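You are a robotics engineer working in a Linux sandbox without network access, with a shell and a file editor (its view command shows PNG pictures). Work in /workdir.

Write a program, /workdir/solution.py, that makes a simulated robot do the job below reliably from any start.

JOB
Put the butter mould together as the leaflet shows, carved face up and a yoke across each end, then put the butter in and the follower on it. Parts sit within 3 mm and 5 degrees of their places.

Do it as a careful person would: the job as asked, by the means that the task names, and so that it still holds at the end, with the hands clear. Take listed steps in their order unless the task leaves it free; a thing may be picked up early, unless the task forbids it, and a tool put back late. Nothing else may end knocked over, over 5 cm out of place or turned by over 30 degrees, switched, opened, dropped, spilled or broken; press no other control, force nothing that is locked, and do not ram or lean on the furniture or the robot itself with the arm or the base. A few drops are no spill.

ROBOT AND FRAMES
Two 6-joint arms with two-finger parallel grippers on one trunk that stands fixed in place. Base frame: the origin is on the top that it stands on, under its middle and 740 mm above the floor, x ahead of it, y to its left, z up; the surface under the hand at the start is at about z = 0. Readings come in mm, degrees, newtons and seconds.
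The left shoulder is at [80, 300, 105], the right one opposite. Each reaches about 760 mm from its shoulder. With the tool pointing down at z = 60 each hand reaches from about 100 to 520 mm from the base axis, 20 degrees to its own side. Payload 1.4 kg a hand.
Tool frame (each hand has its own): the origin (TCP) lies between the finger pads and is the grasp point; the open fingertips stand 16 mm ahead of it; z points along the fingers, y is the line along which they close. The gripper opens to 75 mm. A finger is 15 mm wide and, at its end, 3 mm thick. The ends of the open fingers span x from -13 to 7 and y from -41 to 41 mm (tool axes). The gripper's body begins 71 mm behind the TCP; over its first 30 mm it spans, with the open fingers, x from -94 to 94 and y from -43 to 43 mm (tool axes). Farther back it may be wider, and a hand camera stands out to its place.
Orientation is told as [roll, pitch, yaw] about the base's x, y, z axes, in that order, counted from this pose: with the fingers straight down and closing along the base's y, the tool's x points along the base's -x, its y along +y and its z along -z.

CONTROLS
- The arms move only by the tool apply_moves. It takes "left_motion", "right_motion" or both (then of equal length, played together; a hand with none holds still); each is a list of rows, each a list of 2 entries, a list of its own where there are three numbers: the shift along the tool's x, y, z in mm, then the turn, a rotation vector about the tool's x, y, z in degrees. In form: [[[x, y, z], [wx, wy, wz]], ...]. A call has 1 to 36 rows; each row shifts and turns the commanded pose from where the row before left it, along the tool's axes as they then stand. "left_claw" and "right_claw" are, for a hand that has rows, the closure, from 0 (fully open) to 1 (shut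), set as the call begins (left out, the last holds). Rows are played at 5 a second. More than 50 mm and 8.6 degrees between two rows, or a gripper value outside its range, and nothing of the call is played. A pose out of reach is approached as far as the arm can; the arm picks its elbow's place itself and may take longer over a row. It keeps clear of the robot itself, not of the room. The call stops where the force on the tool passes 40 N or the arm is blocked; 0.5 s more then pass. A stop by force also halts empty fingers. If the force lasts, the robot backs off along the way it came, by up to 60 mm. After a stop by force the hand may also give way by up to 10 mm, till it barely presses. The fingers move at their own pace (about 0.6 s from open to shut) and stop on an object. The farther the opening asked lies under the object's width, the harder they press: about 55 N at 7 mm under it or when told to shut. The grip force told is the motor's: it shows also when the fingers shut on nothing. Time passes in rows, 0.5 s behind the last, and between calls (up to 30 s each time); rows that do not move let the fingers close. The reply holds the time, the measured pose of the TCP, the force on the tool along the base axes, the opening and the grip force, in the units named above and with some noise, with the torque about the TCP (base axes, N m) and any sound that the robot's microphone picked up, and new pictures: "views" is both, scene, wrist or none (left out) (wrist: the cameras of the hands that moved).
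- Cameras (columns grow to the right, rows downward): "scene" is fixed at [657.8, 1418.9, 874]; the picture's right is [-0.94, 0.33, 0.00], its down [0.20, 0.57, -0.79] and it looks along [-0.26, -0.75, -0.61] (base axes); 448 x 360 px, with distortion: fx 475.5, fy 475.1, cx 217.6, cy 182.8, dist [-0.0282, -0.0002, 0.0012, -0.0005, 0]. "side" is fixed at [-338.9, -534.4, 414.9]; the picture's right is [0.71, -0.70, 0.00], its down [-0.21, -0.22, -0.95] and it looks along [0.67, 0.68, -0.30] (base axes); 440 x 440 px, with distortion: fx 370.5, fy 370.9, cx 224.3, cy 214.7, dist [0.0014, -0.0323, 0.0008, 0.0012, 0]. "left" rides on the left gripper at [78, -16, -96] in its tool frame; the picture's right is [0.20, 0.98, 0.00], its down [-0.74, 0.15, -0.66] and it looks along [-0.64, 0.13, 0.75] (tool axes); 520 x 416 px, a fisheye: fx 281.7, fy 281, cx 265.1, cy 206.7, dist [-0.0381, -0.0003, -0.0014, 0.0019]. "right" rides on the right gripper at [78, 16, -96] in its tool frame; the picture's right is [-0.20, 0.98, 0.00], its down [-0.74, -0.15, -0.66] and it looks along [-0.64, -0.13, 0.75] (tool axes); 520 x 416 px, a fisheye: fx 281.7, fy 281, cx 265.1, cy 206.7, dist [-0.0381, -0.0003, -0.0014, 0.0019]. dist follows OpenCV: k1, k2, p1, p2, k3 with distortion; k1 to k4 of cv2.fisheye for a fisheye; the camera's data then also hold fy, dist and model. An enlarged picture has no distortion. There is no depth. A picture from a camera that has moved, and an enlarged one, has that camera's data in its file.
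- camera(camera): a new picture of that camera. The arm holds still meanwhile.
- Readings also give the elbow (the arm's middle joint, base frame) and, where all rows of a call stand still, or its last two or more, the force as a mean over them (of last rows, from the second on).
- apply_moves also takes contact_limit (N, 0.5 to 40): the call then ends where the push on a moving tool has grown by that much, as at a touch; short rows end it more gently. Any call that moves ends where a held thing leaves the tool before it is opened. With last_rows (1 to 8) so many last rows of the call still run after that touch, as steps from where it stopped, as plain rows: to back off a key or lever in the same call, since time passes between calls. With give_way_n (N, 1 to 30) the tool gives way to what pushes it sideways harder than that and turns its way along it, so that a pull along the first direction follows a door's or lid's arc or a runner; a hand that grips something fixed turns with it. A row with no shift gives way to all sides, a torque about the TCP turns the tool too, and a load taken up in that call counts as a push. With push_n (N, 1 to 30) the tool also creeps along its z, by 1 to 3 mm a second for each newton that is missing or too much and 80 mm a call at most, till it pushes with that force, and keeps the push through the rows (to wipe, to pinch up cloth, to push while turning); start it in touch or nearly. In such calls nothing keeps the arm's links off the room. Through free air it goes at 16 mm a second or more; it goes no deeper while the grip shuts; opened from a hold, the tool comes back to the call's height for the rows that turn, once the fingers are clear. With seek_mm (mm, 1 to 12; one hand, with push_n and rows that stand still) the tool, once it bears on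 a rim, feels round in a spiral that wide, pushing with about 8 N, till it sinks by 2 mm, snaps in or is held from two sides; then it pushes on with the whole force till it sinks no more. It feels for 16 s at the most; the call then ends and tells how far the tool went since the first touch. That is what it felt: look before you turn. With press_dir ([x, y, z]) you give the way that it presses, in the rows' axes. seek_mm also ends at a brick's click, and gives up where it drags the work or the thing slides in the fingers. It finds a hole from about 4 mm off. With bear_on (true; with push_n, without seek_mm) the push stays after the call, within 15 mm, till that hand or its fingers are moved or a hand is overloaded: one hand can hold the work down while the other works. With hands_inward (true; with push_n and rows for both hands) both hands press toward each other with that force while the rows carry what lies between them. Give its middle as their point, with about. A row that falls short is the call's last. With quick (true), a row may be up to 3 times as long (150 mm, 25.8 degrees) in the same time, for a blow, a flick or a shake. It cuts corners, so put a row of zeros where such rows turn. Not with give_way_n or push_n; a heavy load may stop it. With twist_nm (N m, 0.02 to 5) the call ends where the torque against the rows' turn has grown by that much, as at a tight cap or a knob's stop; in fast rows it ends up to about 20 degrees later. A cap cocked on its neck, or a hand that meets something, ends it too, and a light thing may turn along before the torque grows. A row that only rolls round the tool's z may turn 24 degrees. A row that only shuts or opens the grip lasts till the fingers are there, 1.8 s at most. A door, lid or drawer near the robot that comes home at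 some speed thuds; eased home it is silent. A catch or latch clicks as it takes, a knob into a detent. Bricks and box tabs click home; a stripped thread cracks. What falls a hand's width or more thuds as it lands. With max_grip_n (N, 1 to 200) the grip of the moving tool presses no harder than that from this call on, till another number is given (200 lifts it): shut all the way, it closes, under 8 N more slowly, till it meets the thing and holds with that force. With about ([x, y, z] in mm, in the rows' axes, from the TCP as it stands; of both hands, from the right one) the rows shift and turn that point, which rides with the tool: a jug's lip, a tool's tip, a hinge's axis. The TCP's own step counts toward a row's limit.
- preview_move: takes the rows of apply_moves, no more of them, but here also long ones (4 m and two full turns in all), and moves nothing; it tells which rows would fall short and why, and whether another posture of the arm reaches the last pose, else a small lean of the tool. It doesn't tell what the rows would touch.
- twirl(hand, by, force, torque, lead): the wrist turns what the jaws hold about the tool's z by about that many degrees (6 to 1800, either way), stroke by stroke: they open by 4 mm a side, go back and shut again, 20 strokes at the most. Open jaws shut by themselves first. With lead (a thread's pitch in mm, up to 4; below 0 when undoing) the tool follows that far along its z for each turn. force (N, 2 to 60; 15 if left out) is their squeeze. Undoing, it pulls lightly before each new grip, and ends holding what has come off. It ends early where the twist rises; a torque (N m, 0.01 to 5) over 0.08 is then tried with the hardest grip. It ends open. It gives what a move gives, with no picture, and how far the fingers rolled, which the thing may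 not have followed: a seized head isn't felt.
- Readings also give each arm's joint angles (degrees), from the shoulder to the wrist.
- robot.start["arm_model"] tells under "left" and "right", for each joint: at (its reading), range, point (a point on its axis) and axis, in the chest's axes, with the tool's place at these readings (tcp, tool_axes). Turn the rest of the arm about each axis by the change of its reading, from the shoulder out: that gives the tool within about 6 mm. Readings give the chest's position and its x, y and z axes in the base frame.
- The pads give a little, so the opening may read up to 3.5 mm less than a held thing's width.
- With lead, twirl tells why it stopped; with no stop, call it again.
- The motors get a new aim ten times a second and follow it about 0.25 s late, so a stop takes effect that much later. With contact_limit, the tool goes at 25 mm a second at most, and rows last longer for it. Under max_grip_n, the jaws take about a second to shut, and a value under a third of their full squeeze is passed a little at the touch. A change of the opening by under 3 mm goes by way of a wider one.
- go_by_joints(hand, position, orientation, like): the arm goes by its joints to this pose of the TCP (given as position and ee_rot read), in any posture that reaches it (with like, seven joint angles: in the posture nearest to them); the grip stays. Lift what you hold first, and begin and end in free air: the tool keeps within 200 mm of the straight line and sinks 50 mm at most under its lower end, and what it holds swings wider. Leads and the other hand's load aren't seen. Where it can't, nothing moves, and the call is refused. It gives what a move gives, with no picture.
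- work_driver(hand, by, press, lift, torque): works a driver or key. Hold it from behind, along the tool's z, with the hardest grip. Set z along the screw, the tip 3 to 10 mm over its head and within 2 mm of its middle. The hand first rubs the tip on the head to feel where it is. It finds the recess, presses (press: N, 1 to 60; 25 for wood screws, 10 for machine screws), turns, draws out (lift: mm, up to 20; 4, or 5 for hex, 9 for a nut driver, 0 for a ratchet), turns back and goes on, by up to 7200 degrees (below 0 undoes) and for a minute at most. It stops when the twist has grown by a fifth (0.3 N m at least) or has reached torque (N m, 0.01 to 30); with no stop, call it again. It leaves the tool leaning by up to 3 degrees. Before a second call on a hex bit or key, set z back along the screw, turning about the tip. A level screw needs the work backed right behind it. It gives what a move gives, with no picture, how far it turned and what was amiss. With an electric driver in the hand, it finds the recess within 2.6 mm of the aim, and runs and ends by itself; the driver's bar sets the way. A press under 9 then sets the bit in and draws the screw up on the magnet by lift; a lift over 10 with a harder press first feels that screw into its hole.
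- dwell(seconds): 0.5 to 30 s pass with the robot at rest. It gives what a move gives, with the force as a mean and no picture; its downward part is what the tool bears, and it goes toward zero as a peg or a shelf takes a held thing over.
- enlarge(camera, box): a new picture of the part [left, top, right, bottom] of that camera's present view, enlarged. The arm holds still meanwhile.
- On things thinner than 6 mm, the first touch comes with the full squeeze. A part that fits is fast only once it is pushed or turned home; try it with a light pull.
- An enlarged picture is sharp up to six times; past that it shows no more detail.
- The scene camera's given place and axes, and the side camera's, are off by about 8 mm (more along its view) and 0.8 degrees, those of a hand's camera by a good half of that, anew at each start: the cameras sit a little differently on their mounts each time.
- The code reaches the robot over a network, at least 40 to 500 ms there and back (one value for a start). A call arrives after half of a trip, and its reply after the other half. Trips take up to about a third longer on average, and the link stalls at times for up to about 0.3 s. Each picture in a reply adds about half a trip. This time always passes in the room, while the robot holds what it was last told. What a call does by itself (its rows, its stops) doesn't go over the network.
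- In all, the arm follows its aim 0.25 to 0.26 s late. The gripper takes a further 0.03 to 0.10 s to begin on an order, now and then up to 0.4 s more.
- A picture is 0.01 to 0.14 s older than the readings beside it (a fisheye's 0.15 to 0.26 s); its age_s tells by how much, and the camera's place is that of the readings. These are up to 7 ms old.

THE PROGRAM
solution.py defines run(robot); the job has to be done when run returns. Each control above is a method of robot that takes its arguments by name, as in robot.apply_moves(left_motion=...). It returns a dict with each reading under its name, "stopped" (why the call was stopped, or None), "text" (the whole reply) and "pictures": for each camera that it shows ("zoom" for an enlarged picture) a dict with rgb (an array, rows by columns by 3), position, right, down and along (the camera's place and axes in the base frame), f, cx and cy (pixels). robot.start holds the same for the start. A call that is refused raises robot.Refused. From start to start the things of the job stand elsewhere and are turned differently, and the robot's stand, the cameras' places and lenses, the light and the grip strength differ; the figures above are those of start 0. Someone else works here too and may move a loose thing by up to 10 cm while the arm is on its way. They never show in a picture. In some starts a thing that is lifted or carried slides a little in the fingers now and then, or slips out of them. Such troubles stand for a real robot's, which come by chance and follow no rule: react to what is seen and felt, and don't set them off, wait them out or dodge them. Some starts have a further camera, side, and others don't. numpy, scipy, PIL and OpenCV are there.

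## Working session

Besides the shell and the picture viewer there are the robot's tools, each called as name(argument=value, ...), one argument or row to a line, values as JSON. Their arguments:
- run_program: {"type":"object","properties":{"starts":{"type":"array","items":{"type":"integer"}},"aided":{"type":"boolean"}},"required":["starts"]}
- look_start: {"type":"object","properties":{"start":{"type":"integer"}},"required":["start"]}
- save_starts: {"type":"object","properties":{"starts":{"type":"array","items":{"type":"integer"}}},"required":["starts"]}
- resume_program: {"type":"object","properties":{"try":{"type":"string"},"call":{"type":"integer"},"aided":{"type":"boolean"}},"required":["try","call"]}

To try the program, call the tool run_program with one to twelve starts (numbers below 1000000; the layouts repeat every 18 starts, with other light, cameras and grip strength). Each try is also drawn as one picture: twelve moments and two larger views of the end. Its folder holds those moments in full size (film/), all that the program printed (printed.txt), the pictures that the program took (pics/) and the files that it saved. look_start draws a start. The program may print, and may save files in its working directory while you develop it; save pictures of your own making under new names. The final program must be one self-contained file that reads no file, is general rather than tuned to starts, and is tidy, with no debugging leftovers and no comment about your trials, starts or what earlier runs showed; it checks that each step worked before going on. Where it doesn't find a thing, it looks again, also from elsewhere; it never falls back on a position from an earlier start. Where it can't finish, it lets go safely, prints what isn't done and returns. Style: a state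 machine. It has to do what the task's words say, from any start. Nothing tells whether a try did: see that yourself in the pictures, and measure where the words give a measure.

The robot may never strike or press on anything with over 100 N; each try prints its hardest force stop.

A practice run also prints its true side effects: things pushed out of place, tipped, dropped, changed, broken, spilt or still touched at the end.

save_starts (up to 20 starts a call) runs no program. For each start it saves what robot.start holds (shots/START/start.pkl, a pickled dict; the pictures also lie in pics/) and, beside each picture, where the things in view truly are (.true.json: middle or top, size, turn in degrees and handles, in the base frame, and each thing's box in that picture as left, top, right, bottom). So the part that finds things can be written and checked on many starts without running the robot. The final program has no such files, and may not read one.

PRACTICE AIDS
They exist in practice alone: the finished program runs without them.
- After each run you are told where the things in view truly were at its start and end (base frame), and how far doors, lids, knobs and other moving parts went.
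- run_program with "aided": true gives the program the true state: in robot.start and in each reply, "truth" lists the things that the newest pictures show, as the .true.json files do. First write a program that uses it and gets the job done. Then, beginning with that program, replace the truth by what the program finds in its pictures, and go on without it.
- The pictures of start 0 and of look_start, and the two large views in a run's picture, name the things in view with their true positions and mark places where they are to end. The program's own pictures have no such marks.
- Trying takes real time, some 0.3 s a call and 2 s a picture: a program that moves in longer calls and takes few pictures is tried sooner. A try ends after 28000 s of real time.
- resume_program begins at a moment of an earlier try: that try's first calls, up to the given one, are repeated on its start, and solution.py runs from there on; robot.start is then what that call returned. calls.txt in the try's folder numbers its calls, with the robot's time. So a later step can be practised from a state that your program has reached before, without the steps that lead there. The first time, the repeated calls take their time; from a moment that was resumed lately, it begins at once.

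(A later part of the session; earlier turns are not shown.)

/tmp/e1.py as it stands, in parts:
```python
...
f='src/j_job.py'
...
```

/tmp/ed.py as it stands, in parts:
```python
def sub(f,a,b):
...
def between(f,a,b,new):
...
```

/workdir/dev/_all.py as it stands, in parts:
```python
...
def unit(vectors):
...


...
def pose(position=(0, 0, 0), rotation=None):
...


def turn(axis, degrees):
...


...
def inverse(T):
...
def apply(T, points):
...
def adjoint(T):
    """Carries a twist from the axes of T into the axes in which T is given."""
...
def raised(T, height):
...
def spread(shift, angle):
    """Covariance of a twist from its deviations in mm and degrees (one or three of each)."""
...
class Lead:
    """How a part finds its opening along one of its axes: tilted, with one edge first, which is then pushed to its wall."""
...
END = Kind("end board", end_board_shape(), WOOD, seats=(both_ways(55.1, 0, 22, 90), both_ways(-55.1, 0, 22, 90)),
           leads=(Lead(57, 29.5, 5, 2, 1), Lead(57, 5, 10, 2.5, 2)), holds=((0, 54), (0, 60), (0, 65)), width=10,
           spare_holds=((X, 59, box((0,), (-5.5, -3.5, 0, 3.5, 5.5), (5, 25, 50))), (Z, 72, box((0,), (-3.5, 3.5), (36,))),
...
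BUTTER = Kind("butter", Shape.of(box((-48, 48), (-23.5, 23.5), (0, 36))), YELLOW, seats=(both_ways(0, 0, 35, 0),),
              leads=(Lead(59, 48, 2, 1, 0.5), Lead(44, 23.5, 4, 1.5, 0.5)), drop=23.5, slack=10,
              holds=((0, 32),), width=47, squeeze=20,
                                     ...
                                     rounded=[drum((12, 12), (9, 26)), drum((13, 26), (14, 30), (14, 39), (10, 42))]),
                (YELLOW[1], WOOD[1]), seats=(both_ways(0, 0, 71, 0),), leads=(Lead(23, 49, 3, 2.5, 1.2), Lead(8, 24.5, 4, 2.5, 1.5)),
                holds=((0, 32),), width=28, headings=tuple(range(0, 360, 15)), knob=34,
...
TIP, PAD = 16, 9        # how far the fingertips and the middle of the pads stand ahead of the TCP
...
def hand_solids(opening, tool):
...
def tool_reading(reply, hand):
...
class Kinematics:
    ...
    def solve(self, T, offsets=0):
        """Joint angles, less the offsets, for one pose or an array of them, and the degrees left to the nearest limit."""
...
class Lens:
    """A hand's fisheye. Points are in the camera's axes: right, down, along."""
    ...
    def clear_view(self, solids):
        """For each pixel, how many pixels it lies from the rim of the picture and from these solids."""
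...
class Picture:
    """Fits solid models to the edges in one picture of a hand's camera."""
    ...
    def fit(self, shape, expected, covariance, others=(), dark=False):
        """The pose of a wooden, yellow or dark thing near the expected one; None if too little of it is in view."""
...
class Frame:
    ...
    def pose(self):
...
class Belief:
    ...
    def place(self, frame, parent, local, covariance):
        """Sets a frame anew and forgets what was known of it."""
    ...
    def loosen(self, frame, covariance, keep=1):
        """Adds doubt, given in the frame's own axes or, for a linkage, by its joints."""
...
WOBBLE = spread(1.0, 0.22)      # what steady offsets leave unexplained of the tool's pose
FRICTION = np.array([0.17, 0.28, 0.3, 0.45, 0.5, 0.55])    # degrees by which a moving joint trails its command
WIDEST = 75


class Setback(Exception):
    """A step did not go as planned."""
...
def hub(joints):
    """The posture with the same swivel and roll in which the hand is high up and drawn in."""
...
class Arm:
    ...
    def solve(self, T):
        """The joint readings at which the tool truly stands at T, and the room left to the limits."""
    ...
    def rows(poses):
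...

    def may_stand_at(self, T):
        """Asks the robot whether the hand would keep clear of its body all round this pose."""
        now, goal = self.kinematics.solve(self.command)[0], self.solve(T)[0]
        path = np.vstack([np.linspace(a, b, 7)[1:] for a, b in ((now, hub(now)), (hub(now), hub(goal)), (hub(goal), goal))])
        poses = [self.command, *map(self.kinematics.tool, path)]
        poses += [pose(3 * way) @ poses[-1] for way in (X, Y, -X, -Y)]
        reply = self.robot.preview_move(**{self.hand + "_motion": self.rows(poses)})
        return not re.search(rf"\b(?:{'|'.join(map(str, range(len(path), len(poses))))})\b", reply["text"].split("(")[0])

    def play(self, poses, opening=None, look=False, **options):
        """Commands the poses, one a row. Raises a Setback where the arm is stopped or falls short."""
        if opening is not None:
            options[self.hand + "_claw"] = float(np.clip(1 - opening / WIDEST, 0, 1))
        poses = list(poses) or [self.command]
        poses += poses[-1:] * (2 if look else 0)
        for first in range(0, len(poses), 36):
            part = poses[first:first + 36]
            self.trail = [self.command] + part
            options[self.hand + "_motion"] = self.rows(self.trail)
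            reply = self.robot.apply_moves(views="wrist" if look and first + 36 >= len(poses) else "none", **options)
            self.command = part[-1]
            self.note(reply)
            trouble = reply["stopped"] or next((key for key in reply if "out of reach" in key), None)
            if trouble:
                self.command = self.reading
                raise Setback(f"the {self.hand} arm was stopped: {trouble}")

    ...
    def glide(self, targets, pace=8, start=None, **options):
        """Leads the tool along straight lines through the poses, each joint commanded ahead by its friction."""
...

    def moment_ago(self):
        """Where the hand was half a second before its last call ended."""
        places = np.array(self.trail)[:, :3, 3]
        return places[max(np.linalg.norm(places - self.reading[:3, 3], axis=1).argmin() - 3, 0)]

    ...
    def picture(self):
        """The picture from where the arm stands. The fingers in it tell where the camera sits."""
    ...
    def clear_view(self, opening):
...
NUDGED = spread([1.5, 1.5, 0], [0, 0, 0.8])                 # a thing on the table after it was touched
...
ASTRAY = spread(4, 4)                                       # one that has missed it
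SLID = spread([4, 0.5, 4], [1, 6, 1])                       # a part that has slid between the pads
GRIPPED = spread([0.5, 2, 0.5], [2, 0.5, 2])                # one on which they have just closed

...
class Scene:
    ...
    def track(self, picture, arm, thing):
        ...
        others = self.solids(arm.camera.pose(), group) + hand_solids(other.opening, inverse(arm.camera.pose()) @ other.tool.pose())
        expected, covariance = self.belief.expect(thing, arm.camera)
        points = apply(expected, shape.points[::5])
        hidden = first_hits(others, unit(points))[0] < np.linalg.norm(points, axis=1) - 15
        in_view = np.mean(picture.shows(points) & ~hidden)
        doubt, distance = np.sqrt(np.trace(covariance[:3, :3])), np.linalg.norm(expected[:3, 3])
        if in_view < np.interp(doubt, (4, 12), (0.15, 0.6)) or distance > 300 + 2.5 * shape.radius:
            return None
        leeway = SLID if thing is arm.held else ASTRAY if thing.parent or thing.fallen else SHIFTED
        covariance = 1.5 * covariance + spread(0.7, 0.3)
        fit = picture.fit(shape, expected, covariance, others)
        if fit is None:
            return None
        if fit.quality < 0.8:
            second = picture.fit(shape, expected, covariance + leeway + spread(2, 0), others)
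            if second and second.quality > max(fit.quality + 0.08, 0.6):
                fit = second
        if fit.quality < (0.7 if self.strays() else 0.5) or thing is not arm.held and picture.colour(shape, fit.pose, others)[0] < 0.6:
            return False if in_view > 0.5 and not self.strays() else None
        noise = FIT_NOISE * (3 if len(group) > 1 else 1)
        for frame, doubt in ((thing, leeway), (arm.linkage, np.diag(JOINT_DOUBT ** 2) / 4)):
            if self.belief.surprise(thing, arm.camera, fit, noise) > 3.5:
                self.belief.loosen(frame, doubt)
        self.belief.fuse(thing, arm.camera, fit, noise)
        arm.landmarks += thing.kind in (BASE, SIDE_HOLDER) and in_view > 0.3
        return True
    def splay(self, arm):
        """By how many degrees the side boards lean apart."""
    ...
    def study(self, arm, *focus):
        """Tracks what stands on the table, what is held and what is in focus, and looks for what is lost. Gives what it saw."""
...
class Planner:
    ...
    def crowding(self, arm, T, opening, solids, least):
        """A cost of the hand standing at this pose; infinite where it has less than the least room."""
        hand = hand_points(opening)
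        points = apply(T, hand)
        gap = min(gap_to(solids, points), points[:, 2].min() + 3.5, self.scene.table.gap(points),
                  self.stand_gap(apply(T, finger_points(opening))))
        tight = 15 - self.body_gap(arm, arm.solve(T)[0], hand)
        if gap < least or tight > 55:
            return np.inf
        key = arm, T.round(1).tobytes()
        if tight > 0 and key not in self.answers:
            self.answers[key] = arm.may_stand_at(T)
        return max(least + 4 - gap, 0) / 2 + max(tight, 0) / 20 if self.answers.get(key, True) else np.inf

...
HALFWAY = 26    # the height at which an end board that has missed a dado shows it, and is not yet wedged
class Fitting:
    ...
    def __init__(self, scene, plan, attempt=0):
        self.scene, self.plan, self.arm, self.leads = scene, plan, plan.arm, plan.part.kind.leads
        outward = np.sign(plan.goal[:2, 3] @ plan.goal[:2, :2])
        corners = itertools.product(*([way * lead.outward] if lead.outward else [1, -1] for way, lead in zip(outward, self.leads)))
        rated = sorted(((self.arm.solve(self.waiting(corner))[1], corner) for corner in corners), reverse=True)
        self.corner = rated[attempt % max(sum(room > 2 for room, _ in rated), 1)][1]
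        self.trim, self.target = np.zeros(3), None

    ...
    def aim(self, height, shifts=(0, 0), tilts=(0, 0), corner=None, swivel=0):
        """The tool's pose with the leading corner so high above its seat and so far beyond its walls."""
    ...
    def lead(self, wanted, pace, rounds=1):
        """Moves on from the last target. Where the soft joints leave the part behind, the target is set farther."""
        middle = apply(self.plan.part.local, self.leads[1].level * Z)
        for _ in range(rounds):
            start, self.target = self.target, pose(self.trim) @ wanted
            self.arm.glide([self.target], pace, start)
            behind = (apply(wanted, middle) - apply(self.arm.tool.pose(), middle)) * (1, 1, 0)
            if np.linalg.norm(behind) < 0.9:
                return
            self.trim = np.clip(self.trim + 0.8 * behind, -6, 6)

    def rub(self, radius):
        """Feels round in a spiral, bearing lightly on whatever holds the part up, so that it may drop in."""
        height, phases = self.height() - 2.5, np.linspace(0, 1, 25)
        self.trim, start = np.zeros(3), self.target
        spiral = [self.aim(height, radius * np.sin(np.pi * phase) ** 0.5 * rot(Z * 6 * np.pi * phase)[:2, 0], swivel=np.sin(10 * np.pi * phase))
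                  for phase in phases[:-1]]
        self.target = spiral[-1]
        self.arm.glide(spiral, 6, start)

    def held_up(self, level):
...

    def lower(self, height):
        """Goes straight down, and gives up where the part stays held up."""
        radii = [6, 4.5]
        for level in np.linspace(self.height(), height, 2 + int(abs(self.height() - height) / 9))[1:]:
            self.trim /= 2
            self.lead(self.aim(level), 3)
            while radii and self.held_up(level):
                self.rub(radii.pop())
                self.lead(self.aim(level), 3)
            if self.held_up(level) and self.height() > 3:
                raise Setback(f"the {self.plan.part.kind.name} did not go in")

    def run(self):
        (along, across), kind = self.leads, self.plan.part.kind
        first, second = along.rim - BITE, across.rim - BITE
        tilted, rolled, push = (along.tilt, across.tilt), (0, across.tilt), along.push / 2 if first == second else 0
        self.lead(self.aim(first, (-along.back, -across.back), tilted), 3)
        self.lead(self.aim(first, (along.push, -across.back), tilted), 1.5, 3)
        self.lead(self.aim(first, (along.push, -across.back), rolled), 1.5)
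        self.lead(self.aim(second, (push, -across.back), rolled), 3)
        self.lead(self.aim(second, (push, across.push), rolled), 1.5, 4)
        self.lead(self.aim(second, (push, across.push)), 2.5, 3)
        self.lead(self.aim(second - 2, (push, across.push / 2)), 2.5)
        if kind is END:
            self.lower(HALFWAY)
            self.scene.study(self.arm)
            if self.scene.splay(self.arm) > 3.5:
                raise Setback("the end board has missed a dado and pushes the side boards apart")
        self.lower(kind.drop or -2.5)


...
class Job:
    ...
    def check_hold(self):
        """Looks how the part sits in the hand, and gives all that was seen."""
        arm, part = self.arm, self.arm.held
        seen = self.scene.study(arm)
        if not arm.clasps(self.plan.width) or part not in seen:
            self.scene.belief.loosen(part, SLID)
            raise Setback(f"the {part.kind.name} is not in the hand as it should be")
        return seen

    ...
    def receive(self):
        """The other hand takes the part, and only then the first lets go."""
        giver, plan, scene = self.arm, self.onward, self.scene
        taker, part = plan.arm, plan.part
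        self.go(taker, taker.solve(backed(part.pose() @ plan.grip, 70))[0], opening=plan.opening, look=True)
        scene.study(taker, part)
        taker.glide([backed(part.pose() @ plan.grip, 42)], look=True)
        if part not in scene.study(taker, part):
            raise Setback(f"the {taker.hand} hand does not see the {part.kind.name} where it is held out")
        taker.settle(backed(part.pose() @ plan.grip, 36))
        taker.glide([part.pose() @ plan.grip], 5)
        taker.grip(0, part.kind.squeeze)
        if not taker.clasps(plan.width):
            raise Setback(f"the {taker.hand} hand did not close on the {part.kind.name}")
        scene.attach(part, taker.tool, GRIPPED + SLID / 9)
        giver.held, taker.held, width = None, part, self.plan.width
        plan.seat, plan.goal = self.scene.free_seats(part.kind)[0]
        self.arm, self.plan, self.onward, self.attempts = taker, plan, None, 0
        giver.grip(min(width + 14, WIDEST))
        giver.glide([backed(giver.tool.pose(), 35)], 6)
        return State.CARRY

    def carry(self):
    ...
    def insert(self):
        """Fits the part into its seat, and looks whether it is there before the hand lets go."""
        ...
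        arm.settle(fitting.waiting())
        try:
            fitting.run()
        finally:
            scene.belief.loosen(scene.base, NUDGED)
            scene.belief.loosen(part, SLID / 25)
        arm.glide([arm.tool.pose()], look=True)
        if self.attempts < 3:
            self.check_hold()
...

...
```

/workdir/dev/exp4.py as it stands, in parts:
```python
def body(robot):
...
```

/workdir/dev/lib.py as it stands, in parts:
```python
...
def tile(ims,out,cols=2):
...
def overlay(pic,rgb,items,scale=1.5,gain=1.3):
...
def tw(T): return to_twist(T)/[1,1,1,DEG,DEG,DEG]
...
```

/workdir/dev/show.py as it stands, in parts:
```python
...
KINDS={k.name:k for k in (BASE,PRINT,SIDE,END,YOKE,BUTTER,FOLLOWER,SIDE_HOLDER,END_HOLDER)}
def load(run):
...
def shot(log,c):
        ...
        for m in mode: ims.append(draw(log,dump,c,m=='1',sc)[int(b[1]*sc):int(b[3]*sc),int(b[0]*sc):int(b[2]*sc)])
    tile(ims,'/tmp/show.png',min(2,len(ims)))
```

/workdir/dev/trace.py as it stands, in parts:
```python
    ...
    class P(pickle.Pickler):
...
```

```bash
cd /workdir/dev; cat > swing.py <<'E'
"""swing.py runs: search of the held part's angle between the pads, on recorded pictures"""
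from show import *
import re
ims=[]
for run in sys.argv[1:]:
    log,dump=load(run); T=open(glob.glob(f'/workdir/runs/{run}*')[-1]+'/trace.txt').read()
    st={int(m[1]):(m[2],m[3]) for m in re.finditer(r'\[(\d+) \d+s\] == (\w+) ?(.*)',T)}
    for c,h,_,_,things in dump:
        s=st[max(k for k in st if k<c)] if c>0 else ('','')
        if s[0] not in('INSERT','CARRY'): continue
        try: h,sh=shot(log,c); w=log[c][2][h+'_grip_width']
        except Exception: continue
        s0=log[0][2]['pictures'][h]; L=Lens(s0)
        tool=inverse(pose(s0['position'],np.column_stack([s0[k] for k in('right','down','along')])))@tool_reading(log[0][2],h)
        pic=Picture(sh['rgb'],L,L.clear_view(hand_solids(w,tool)[:3]))
        c_=[i for i,(n,P) in enumerate(things) if n==s[1]]
        if not c_: continue
        i=min(c_,key=lambda i:np.linalg.norm(apply(things[i][1],KINDS[s[1]].shape.middle)-tool[:3,3])); P=things[i][1]; shape=KINDS[s[1]].shape
        others=[(KINDS[k].shape,Q) for j,(k,Q) in enumerate(things) if j!=i]
        first=pic.fit(shape,P,spread(1.2,0.7),others)
        if first is None or first.quality>=0.8: continue
        pads=inverse(P)@tool@pose(PAD*Z); carry=adjoint(pads); cov=carry@spread([4,.5,4],[1,5,1])@carry.T+spread(2.3,.7); t=time.time()
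        R=[(a,pic.fit(shape,P@pads@turn(Y,a)@inverse(pads),cov,others)) for a in range(-60,61,10)]
        R=[(f.quality-abs(a)*.001,a,f) for a,f in R if f]; R.sort(key=lambda r:-r[0]); q,a,f=R[0]
        e=tw(inverse(pads)@inverse(P)@f.pose@pads); take=q>max(first.quality+.08,.6)
        if take or first.quality<.65: print(run[-3:],c,s[1],'q0 %.2f'%first.quality,'TAKE' if take else '    ','best a%d q%.2f'%(a,f.quality),e.round(0),'next',[(r[1],round(float(r[2].quality),2)) for r in R[1:3]],'%.1fs'%(time.time()-t))
        if take: ims.append(overlay(pic,sh['rgb'],[(shape,f.pose)],.75))
tile(ims[:30],'/tmp/show.png',5)
E
timeout 280 python3 swing.py 021_start310 021_start311 021_start312 021_start315 & (cd /workdir/dev; sed 's#/tmp/show.png#/tmp/show2.png#' swing.py > swing2.py; sleep 5; timeout 280 python3 swing2.py 016_start300 016_start301 016_start302 016_start304 016_start305 016_start307 > /tmp/s2.txt 2>&1); wait; cat /tmp/s2.txt
```

```text
310 118 end board q0 0.62 TAKE best a0 q0.77 [-1.  0.  1. -0. -3.  0.] next [(-10, 0.78), (-40, 0.69)] 0.7s
310 162 end board q0 0.25 TAKE best a-30 q0.73 [ -0.   0.   2.   0. -33.  -0.] next [(-40, 0.73), (-20, 0.7)] 0.9s
310 164 end board q0 0.36 TAKE best a-30 q0.64 [  1.  -0.  -1.   0. -31.  -1.] next [(30, 0.59), (-50, 0.59)] 1.0s
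310 166 end board q0 0.60 TAKE best a-20 q0.88 [ -0.   0.  -1.  -1. -20.   2.] next [(0, 0.62), (10, 0.62)] 0.9s
310 167 end board q0 0.35 TAKE best a-20 q0.85 [  1.  -0.  -2.  -2. -22.   2.] next [(-30, 0.78), (-10, 0.63)] 0.9s
310 169 end board q0 0.40 TAKE best a0 q0.75 [ -0.   0.  -1.  -1. -21.   1.] next [(-20, 0.77), (-10, 0.73)] 0.9s
310 242 end board q0 0.59 TAKE best a40 q0.93 [-11.   0.   7.   0.  28.  -1.] next [(30, 0.91), (20, 0.72)] 1.2s
310 243 end board q0 0.64 TAKE best a30 q0.88 [-11.   0.   6.   0.  26.  -1.] next [(40, 0.86), (0, 0.66)] 1.1s
310 263 end board q0 0.56 TAKE best a30 q0.92 [-11.  -0.   5.  -0.  32.  -1.] next [(40, 0.9), (50, 0.9)] 1.1s
310 264 end board q0 0.58 TAKE best a30 q0.93 [-11.  -0.   6.  -0.  32.  -1.] next [(40, 0.92), (50, 0.9)] 1.1s
310 299 end board q0 0.70 TAKE best a0 q0.84 [-4.  1. 10.  1.  2.  0.] next [(10, 0.84), (-10, 0.84)] 1.0s
310 321 end board q0 0.35 TAKE best a-30 q0.73 [ -2.   0.  -3.  -0. -32.  -1.] next [(-50, 0.61), (-10, 0.54)] 1.1s
310 323 end board q0 0.48 TAKE best a-60 q0.66 [  1.   2.  14.   0. -62.  -1.] next [(40, 0.64), (-50, 0.64)] 1.1s
310 325 end board q0 0.43      best a-50 q0.61 [ -4.   1.   0.   0. -37.   0.] next [(-40, 0.59), (40, 0.58)] 1.2s
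311 189 end board q0 0.72 TAKE best a0 q0.83 [-1. -1.  2. -0. -2. -0.] next [(10, 0.83), (-10, 0.82)] 1.0s
311 212 end board q0 0.76 TAKE best a-10 q0.91 [  0.   0.   0.   1. -11.  -1.] next [(-20, 0.89), (0, 0.86)] 0.8s
312 115 end board q0 0.72 TAKE best a0 q0.81 [-1. -0.  0. -0. -3.  0.] next [(10, 0.79), (-60, 0.83)] 0.7s
312 165 end board q0 0.73 TAKE best a30 q0.92 [-4.  0. -0.  0. 18. -1.] next [(10, 0.9), (40, 0.91)] 1.0s
312 166 end board q0 0.74 TAKE best a30 q0.93 [-4.  0. -1.  0. 16. -1.] next [(40, 0.93), (10, 0.89)] 1.1s
312 188 end board q0 0.50 TAKE best a20 q0.87 [-3. -0. -6. -0. 29. -1.] next [(30, 0.87), (40, 0.85)] 1.0s
312 190 end board q0 0.47 TAKE best a20 q0.79 [-4. -0. -5. -0. 27. -0.] next [(30, 0.78), (40, 0.78)] 1.0s
312 355 butter q0 0.52 TAKE best a40 q0.95 [-1.  0. -5. -0. 40. -0.] next [(30, 0.91), (50, 0.9)] 1.1s
312 357 butter q0 0.28 TAKE best a40 q0.92 [-1.  0. -5. -0. 40. -0.] next [(30, 0.86), (60, 0.87)] 1.2s
312 359 butter q0 0.31 TAKE best a40 q0.95 [-1. -1. -5.  1. 40.  0.] next [(60, 0.93), (50, 0.87)] 1.3s
312 361 butter q0 0.28 TAKE best a30 q0.96 [-1. -0. -5.  0. 40.  0.] next [(40, 0.96), (60, 0.93)] 1.3s
312 363 butter q0 0.50 TAKE best a20 q0.96 [-16.   1.   2.   2.  19.   1.] next [(30, 0.74), (-30, 0.62)] 1.4s
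312 364 butter q0 0.35 TAKE best a20 q0.95 [-16.   1.   3.   2.  19.   0.] next [(30, 0.95), (40, 0.76)] 1.4s
312 393 butter q0 0.43 TAKE best a30 q0.76 [-3.  1. -1. -1. 34. -2.] next [(20, 0.74), (40, 0.75)] 1.2s
312 395 butter q0 0.18 TAKE best a20 q0.87 [-3. -1. -3.  0. 32.  1.] next [(30, 0.87), (40, 0.86)] 1.2s
312 397 butter q0 0.15 TAKE best a20 q0.83 [-3. -1. -3.  0. 32.  1.] next [(30, 0.83), (40, 0.83)] 1.3s
312 399 butter q0 0.53 TAKE best a20 q0.86 [-17.   1.   4.   1.  17.   1.] next [(30, 0.76), (-40, 0.67)] 1.6s
312 400 butter q0 0.37 TAKE best a20 q0.80 [-17.   1.   4.   1.  17.   0.] next [(30, 0.8), (40, 0.52)] 1.5s
312 402 butter q0 0.42 TAKE best a10 q0.83 [-17.   1.   4.   1.  17.   0.] next [(20, 0.84), (30, 0.83)] 1.4s
315 167 end board q0 0.65 TAKE best a-40 q0.81 [ 12.  -1.   6.  -0. -41.   1.] next [(-10, 0.68), (-20, 0.63)] 1.0s
315 226 end board q0 0.58 TAKE best a0 q0.85 [-2. -0. -0. -0. 12.  1.] next [(10, 0.85), (20, 0.85)] 1.2s
315 373 butter q0 0.54 TAKE best a30 q0.84 [-3.  0. -4.  1. 44. -1.] next [(40, 0.84), (50, 0.84)] 1.2s
315 375 butter q0 0.49 TAKE best a40 q0.86 [-6. -2. -2. -0. 50. -0.] next [(50, 0.86), (60, 0.85)] 1.3s
315 376 butter q0 0.48 TAKE best a50 q0.77 [-6. -1. -3.  0. 51. -1.] next [(40, 0.73), (60, 0.71)] 1.3s
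315 378 butter q0 0.37 TAKE best a50 q0.77 [-6. -1. -3.  0. 51. -0.] next [(60, 0.77), (40, 0.68)] 1.8s
315 380 butter q0 0.62 TAKE best a50 q0.79 [-22.  -2.  -5.  -0.  45.  -0.] next [(-20, 0.63), (0, 0.55)] 1.8s
315 381 butter q0 0.57      best a0 q0.57 [-0.  0.  0. -1.  1. -0.] next [(-30, 0.58), (-10, 0.55)] 1.8s
300 198 yoke q0 0.43 TAKE best a20 q0.88 [ 1. -1.  7.  3. 19.  4.] next [(10, 0.86), (-10, 0.85)] 1.0s
300 219 yoke q0 0.56 TAKE best a0 q0.81 [-1. -3.  2.  1.  1.  6.] next [(10, 0.8), (-10, 0.78)] 1.0s
300 220 yoke q0 0.55 TAKE best a10 q0.89 [-1. -3.  3.  2.  2.  5.] next [(20, 0.72), (30, 0.59)] 1.0s
301 192 yoke q0 0.67 TAKE best a-10 q0.80 [ 1.  1. -3. -0. -3.  0.] next [(0, 0.78), (10, 0.76)] 1.4s
301 371 yoke q0 0.56 TAKE best a-10 q0.67 [ -2.  -1.  -3.   3. -12.   4.] next [(-30, 0.69), (-20, 0.67)] 1.0s
301 372 yoke q0 0.62      best a30 q0.71 [ 6.  2.  4.  2. 28.  3.] next [(-20, 0.69), (-40, 0.71)] 1.0s
301 398 butter q0 0.59      best a0 q0.60 [ 0. -1. -1.  1.  0.  1.] next [(-10, 0.6), (10, 0.6)] 1.3s
302 99 end board q0 0.63      best a0 q0.64 [ 2.  1. -6.  1. -0.  0.] next [(-10, 0.65), (10, 0.61)] 1.1s
302 126 end board q0 0.59      best a-10 q0.61 [ 1.  0. -2.  0. -1. -0.] next [(0, 0.59), (10, 0.6)] 1.0s
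302 127 end board q0 0.62      best a0 q0.65 [ 0.  0. -2.  0.  0.  0.] next [(-10, 0.64), (10, 0.64)] 1.0s
307 209 butter q0 0.64      best a10 q0.64 [ 0. -1. -1.  1.  0.  1.] next [(0, 0.63), (20, 0.64)] 1.3s
307 210 butter q0 0.58      best a-10 q0.66 [ 1. -0. -3. -0. -4.  0.] next [(0, 0.65), (-20, 0.65)] 1.4s
```

View /tmp/show.png

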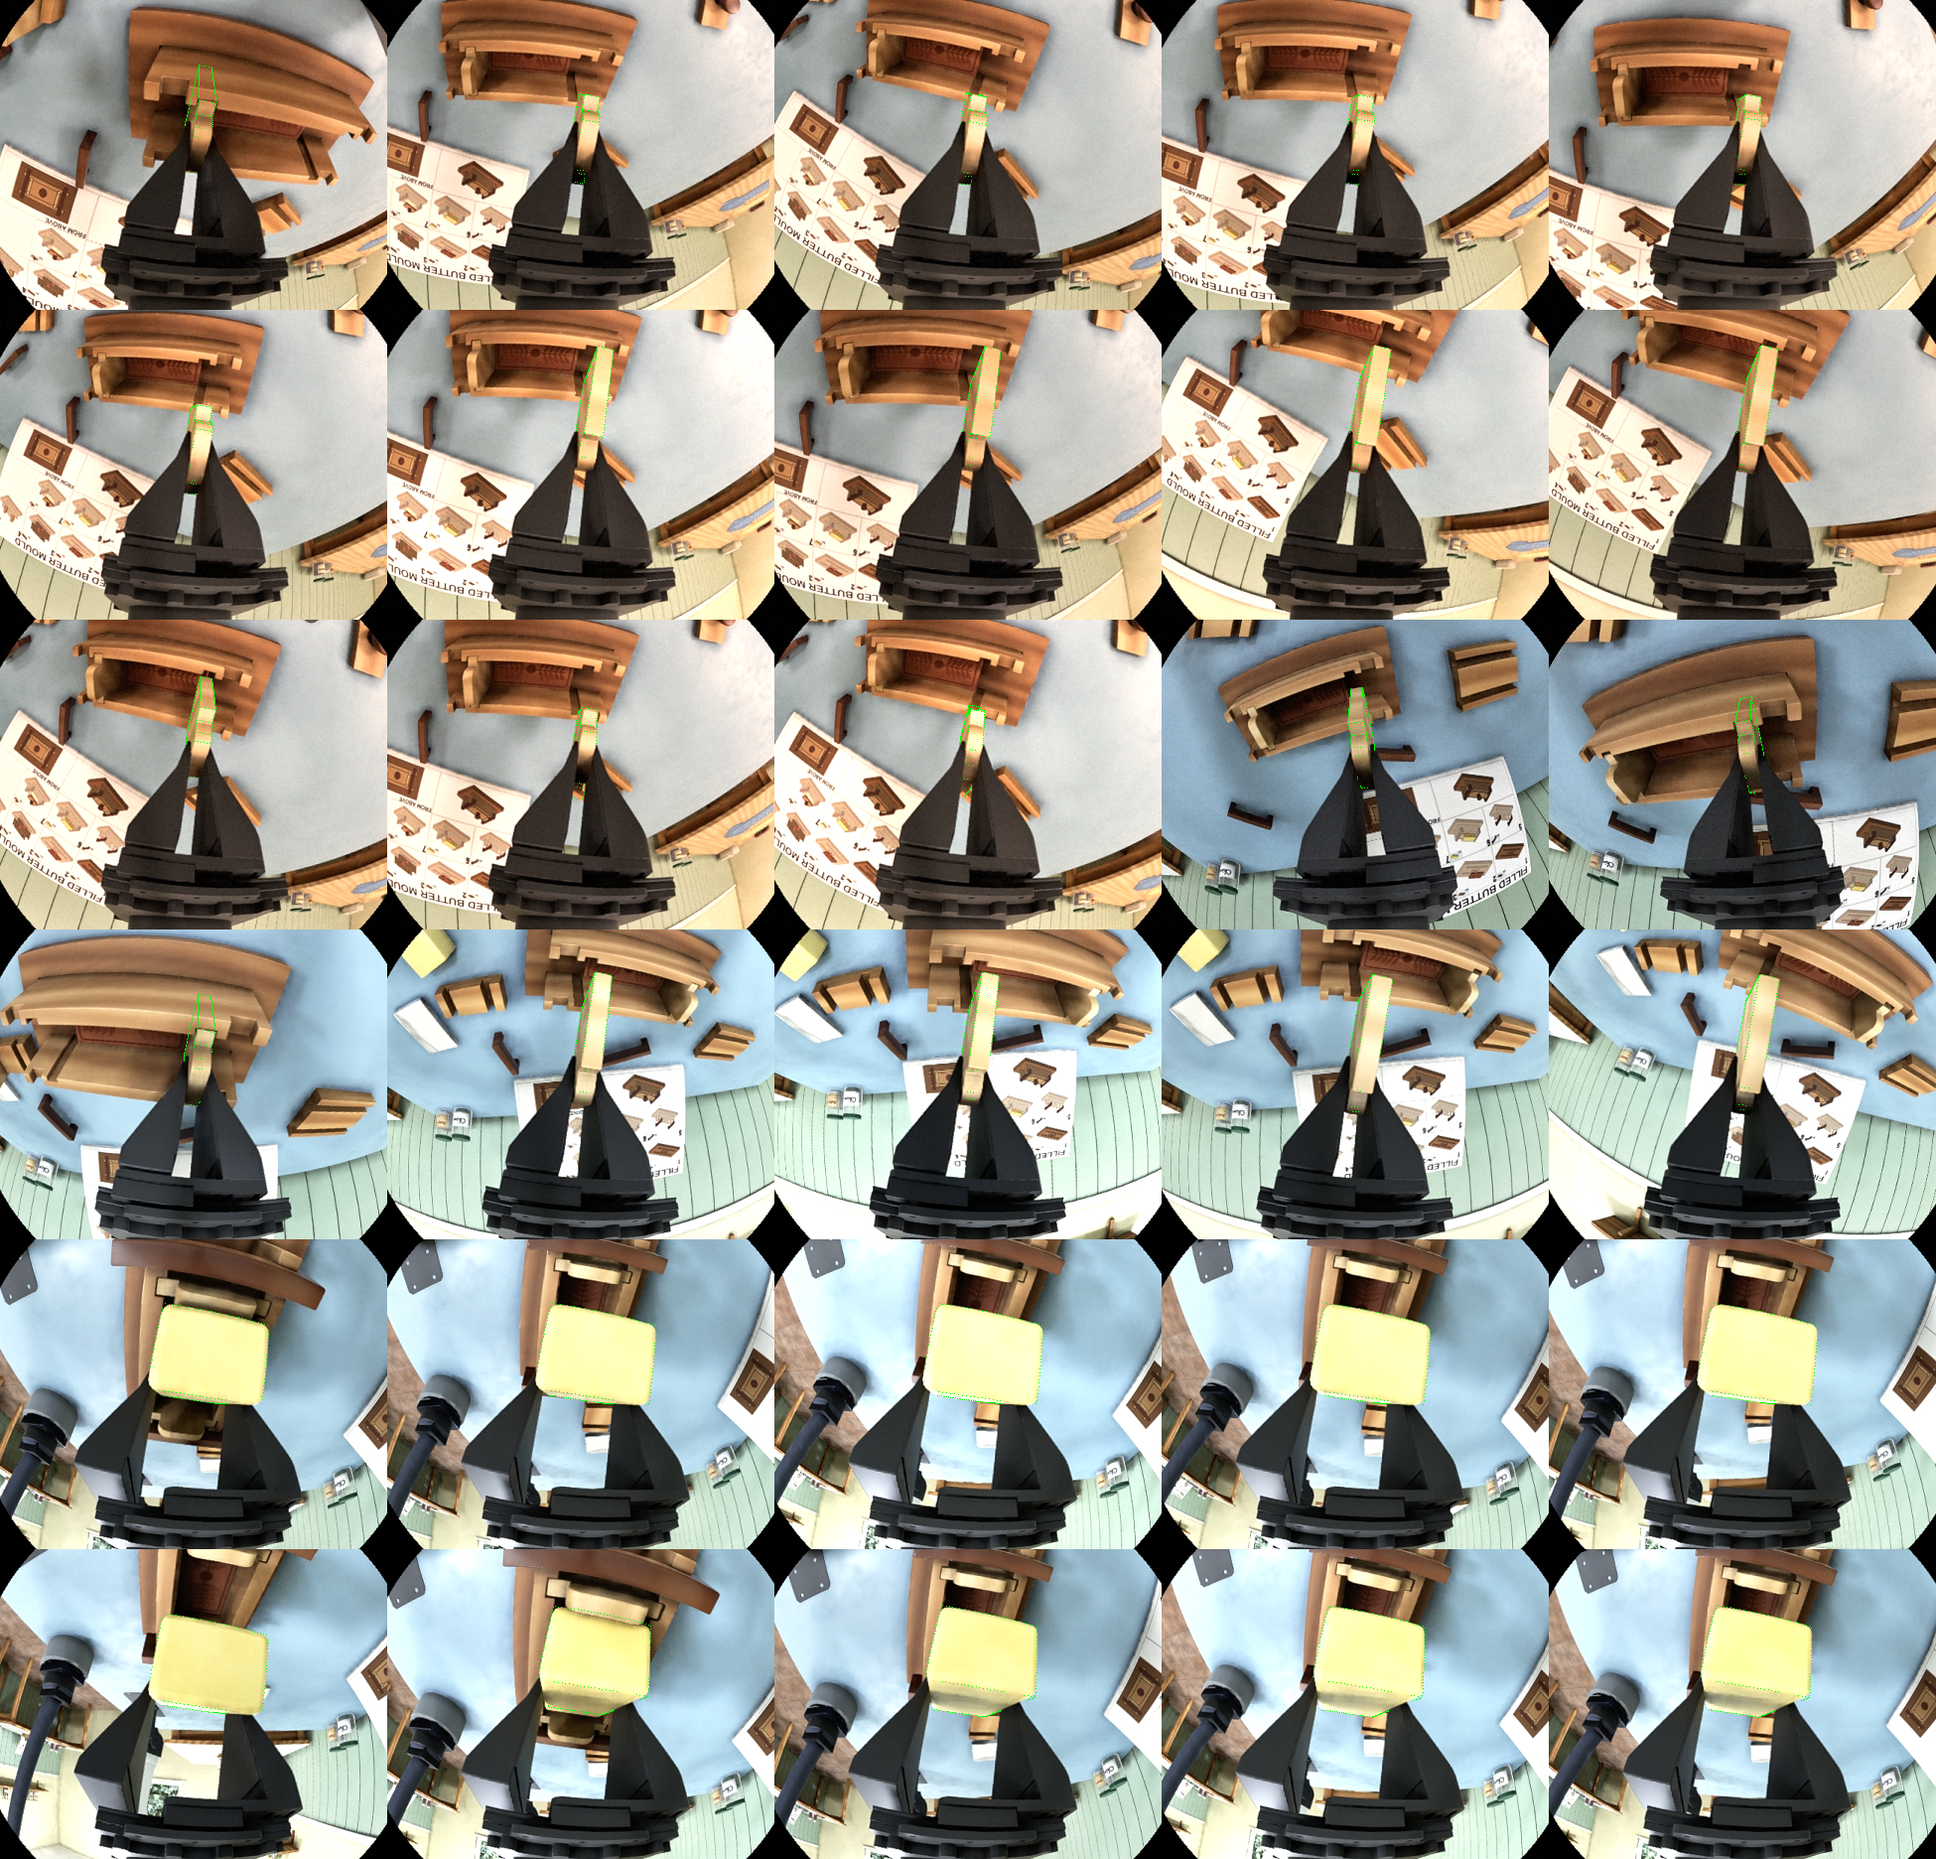

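```bash
cd /workdir; cp -r src /tmp/src_v16; cat > /tmp/e2.py <<'E'
import sys; sys.path.insert(0,'/tmp')
from ed import *
f='src/f_arm.py'
sub(f,'FRICTION = np.array([0.17, 0.28, 0.3, 0.45, 0.5, 0.55])    #','FRICTION = np.array([0.1, 0.23, 0.22, 0.66, 0.74, 0.55])   #')
sub(f,'WIDEST = 75\n','SLID = spread([4, 0.5, 4], [1, 5, 1])   # how a part may slide and turn between the pads\nWIDEST = 75\n')
between(f,'    def may_stand_at(self, T):','    def play(','''    def cramp(self, T):
        """Asks the robot about the way down to this pose. A cost: zero with room to spare, infinite where the hand meets its body."""
        now, goal = self.kinematics.solve(self.command)[0], self.solve(raised(T, 60))[0]
        path = np.vstack([np.linspace(a, b, 6)[1:] for a, b in ((now, hub(now)), (hub(now), hub(goal)), (hub(goal), goal))])
        inward = unit((self.kinematics.foot - T[:3, 3]) * (1, 1, 0))
        joints = [self.solve(pose(margin * inward + height * Z) @ T)[0] + offsets
                  for margin in (3, 12) for height in (60, 40, 20, 0) for offsets in (0, self.linkage.offsets)]
        reply = self.robot.preview_move(**{self.hand + "_motion": self.rows([self.command, *map(self.kinematics.tool, [*path, *joints])])})
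        short = [int(row) - len(path) for row in re.findall(r"\\d+", reply["text"].split("(")[0]) if int(row) > len(path)]
        return 0 if not short else 3 if min(short) > len(joints) / 2 else np.inf

''')
sub(f,'    def moment_ago(self):','''    def pads(self):
        """The middle of the pads in the axes of what they hold."""
        return inverse(self.held.local) @ pose(PAD * Z)

    def sliding(self):
        return adjoint(self.pads()) @ SLID @ adjoint(self.pads()).T

    def moment_ago(self):''')
f='src/h_plan.py'
sub(f,'self.answers[key] = arm.may_stand_at(T)','self.answers[key] = arm.cramp(T)')
sub(f,'max(tight, 0) / 20 if self.answers.get(key, True) else np.inf','max(tight, 0) / 20 + self.answers.get(key, 0)')
f='src/g_scene.py'
sub(f,'SLID = spread([4, 0.5, 4], [1, 6, 1])                       # a part that has slid between the pads\n','')
sub(f,'# one on which they have just closed','# one on which the pads have just closed')
sub(f,'leeway = SLID if thing is arm.held','leeway = arm.sliding() if thing is arm.held')
between(f,'            second = picture.fit(shape, expected, covariance + leeway','        if fit.quality < (0.7','''            loose = thing is arm.held and hidden.mean() < 0.1
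            guesses = {angle: expected @ arm.pads() @ turn(Y, angle) @ inverse(arm.pads()) for angle in range(-60, 61, 10)} if loose else {0: expected}
            fits = {angle: picture.fit(shape, guess, covariance + leeway + spread(2, 0), others) for angle, guess in guesses.items()}
            merit, angle = max((second.quality - abs(angle) / 800 if second else 0, angle) for angle, second in fits.items())
            if merit > max(fit.quality + 0.08, 0.6):
                fit = fits[angle]
                if loose:
                    self.belief.place(thing, arm.tool, arm.camera.local @ fit.pose, leeway + GRIPPED)
''')
f='src/j_job.py'
sub(f,'self.scene.belief.loosen(part, SLID)','self.scene.belief.loosen(part, arm.sliding())')
sub(f,'''        try:
            fitting.run()
        finally:
            scene.belief.loosen(scene.base, NUDGED)
            scene.belief.loosen(part, SLID / 25)
''','''        fitting.run()
        scene.belief.loosen(scene.base, NUDGED)
        scene.belief.loosen(part, arm.sliding() / 25)
''')
sub(f,'''< 25:
                arm.glide(''','''< 25:
                self.scene.belief.loosen(self.scene.base, NUDGED)
                self.scene.belief.loosen(arm.held, arm.sliding())
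                arm.glide(''')
sub(f,'GRIPPED + SLID / 9','GRIPPED + spread(1.3, 2)')
between(f,'    def lower(self, height):','    def run(self):','''    def lower(self, height):
        """Goes straight down, warily at first, and gives up where the part stays held up."""
        start = self.height() - 4.5
        for level in np.linspace(start, height, 2 + int(abs(start - height) / 10))[start < height + 3:]:
            self.trim /= 2
            self.lead(self.aim(level), 3)
            if self.held_up(level) and not self.rubbed:
                self.rub(5)
                self.lead(self.aim(level), 3)
            if self.held_up(level) and self.height() > 3:
                raise Setback(f"the {self.plan.part.kind.name} did not go in")

    def find_dados(self):
        """An edge of an end board that has missed its dado tips the side board outward. A swivel lets that fall back over it."""
        for swivel in (3, 5, 0):
            self.scene.belief.loosen(self.scene.base, NUDGED)
            self.scene.study(self.arm)
            if self.scene.splay(self.arm) < 3:
                return
            self.arm.glide([self.aim(HALFWAY + 6, swivel=way * swivel) for way in (1, -1, 0)], 1.2)
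            self.target = self.aim(HALFWAY + 6)
            self.lead(self.aim(HALFWAY), 2, 2)
        raise Setback("the end board has missed a dado and pushes the side boards apart")

''')
between(f,'            self.scene.study(self.arm)\n            if self.scene.splay(self.arm) > 3.5','        self.lower(kind.drop','            self.find_dados()\n')
sub(f,'self.trim, self.target = np.zeros(3), None','self.trim, self.target, self.rubbed = np.zeros(3), None, False')
sub(f,'self.trim, start = np.zeros(3), self.target','self.trim, self.rubbed, start = np.zeros(3), True, self.target')
f='src/b_things.py'
sub(f,'leads=(Lead(57, 29.5, 5, 2, 1), ','leads=(Lead(57, 29.5, 6, 2, 2.2), ')
sub(f,'leads=(Lead(59, 48, 2, 1, 0.5), ','leads=(Lead(59, 48, 4, 1.5, 2), ')
sub(f,'leads=(Lead(23, 49, 3, 2.5, 1.2), Lead(8, 24.5, 4, 2.5, 1.5))','leads=(Lead(23, 49, 4, 2.5, 2.2), Lead(8, 24.5, 4, 2.5, 1.8))')
E
python3 /tmp/e2.py; grep -n "may_stand_at\|SLID" -r src dev/*.py | grep -v _all.py; cat dev/mock2.py; python3 - <<'E'
import pickle,re
log=pickle.load(open('/workdir/runs/021_start313/log.pkl','rb'))
print({re.sub(r'\d+(\.\d+)?','#',r['text'].split('(')[0]) for n,k,r in log if n=='preview_move'})
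print([r['text'] for n,k,r in log if n=='preview_move' and 'short' in r['text']][:2])
E
```

```text
src/f_arm.py:8:SLID = spread([4, 0.5, 4], [1, 5, 1])   # how a part may slide and turn between the pads
src/f_arm.py:174:        return adjoint(self.pads()) @ SLID @ adjoint(self.pads()).T
dev/feas.py:2:Arm.may_stand_at=fake_oracle
dev/mock2.py:13:    M["Scene"].splay=lambda *a:0; M["Scene"].study=study; M['Scene'].find_fallen=lambda *a:False; M['Scene'].track=lambda *a,**k:True; M['Arm'].picture=lambda s:None; M['Arm'].may_stand_at=fake_oracle
dev/right1.py:3:F=pickle.load(open('/workdir/dev/found.pkl','rb')); S=sets(); Arm.may_stand_at=fake_oracle
dev/right2.py:4:B=pickle.load(open('/workdir/dev/bench.pkl','rb')); F=pickle.load(open('/workdir/dev/bfound.pkl','rb')); Arm.may_stand_at=fake_oracle
dev/t3.py:12:    M['Scene'].study=study; M['Scene'].track=lambda *a,**k:True; M['Arm'].picture=lambda s:None; M['Arm'].may_stand_at=fake_oracle
"""kinematic mock with faked vision: checks the logic only"""
from lib import *
import build,os
os.chdir('/tmp'); M={}; exec(compile(build.source('trace.py'),'solution','exec'),M)
def go(s):
    st=pickle.load(open(f'/workdir/shots/{s}/start.pkl','rb')); TS=true_scene(s); job=[]
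    def study(self,arm,*focus):
        job[:]=[self]; self.n=getattr(self,'n',0)+1; self.table.limit=TS.table.limit; self.table.votes[:]=1
        if self.n>3:
            for t,u in zip(self.things,TS.things):
                if t.lost and t.local is None: self.belief.place(t,None,u.local,spread(1,1)); t.lost=False
        arm.landmarks+=1; return self.things
    M["Scene"].splay=lambda *a:0; M["Scene"].study=study; M['Scene'].find_fallen=lambda *a:False; M['Scene'].track=lambda *a,**k:True; M['Arm'].picture=lambda s:None; M['Arm'].may_stand_at=fake_oracle
    class R:
        Refused=RuntimeError; start=st; cmd={h:tool_reading(st,h) for h in HANDS}; w={h:75 for h in HANDS}; t=0; K={h:Kinematics(st,h) for h in HANDS}; pics=0; low=99
        def __getattr__(s,n):
            def f(**k):
                r=dict(st,stopped=None,text='every row is in reach',pictures={})
                for i,h in enumerate(HANDS):
                    if n=='apply_moves' and h+'_motion' in k:
                        assert 0<len(k[h+'_motion'])<=36; R.t+=len(k[h+'_motion'])/5+.8; R.pics+=k['views']=='wrist'
                        arm=job[0].arms[i]
                        if h+'_claw' in k:
                            s.w[h]=75*(1-k[h+'_claw'])
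                            if s.w[h]==0: s.w[h]=min((t for t in job[0].things if t.kind.width),key=lambda t:np.linalg.norm(apply(t.pose(),(0,0,t.kind.holds[0][1]))-s.cmd[h][:3,3])).kind.width-1
                        for a,b in k[h+'_motion']:
                            assert np.linalg.norm(a)<50 and np.linalg.norm(b)<8.6,(a,b)
                            s.cmd[h]=s.cmd[h]@from_twist(np.r_[a,np.array(b)*DEG]); room=s.K[h].solve(s.cmd[h])[1]
                            if room<0: print('  room',room.round(1),M['_ST']['calls'])
                            g=gap_to(job[0].solids(without=[t for t in job[0].things if job[0].known(t) and np.linalg.norm(t.pose()[:2,3]-s.cmd[h][:2,3])<55 and t.kind.width]),apply(s.cmd[h],hand_points(s.w[h])))
                            if g<-1.5: P=apply(s.cmd[h],hand_points(s.w[h])); print('  gap',round(g,1),M['_ST']['calls'],[(t.kind.name,hand_points(s.w[h])[t.shape.distance(apply(inverse(t.pose()),P)).argmin()]) for t in job[0].things if gap_to([(t.shape,t.pose())],P)==g])
                    T=s.cmd[h]; r[h+'_position']=T[:3,3]; r[h+'_ee_rot']=Rotation.from_matrix(T[:3,:3]@DOWN).as_euler('xyz',degrees=True); r[h+'_grip_width']=s.w[h]; r['t']=R.t; r[h+'_contact_force']=[0,0,5]
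                return r
            return f
    M['_ST']['calls']=0; M['run'](R()); print(s,'sim time %.0f'%R.t,'pics',R.pics)
for s in sys.argv[1:]: go(int(s))
{'left hand would fall short: row # ', 'left hand would fall short: row #, # ', 'left hand would fall short: row #, #, # ', 'left hand would fall short: row #, #, #, #, # ', 'left hand would fall short: row #, #, #, # ', 'every row is in reach'}
["left hand would fall short: row 18, 19, 20, 21, 22 (row 18: the arm would meet the robot's body; short by 10.0 mm and 1.0 degrees; no clear posture reaches the last pose from here)", "left hand would fall short: row 18, 19, 20, 21, 22 (row 18: the arm would meet the robot's body; short by 10.0 mm and 1.0 degrees; no clear posture reaches the last pose from here)"]
```

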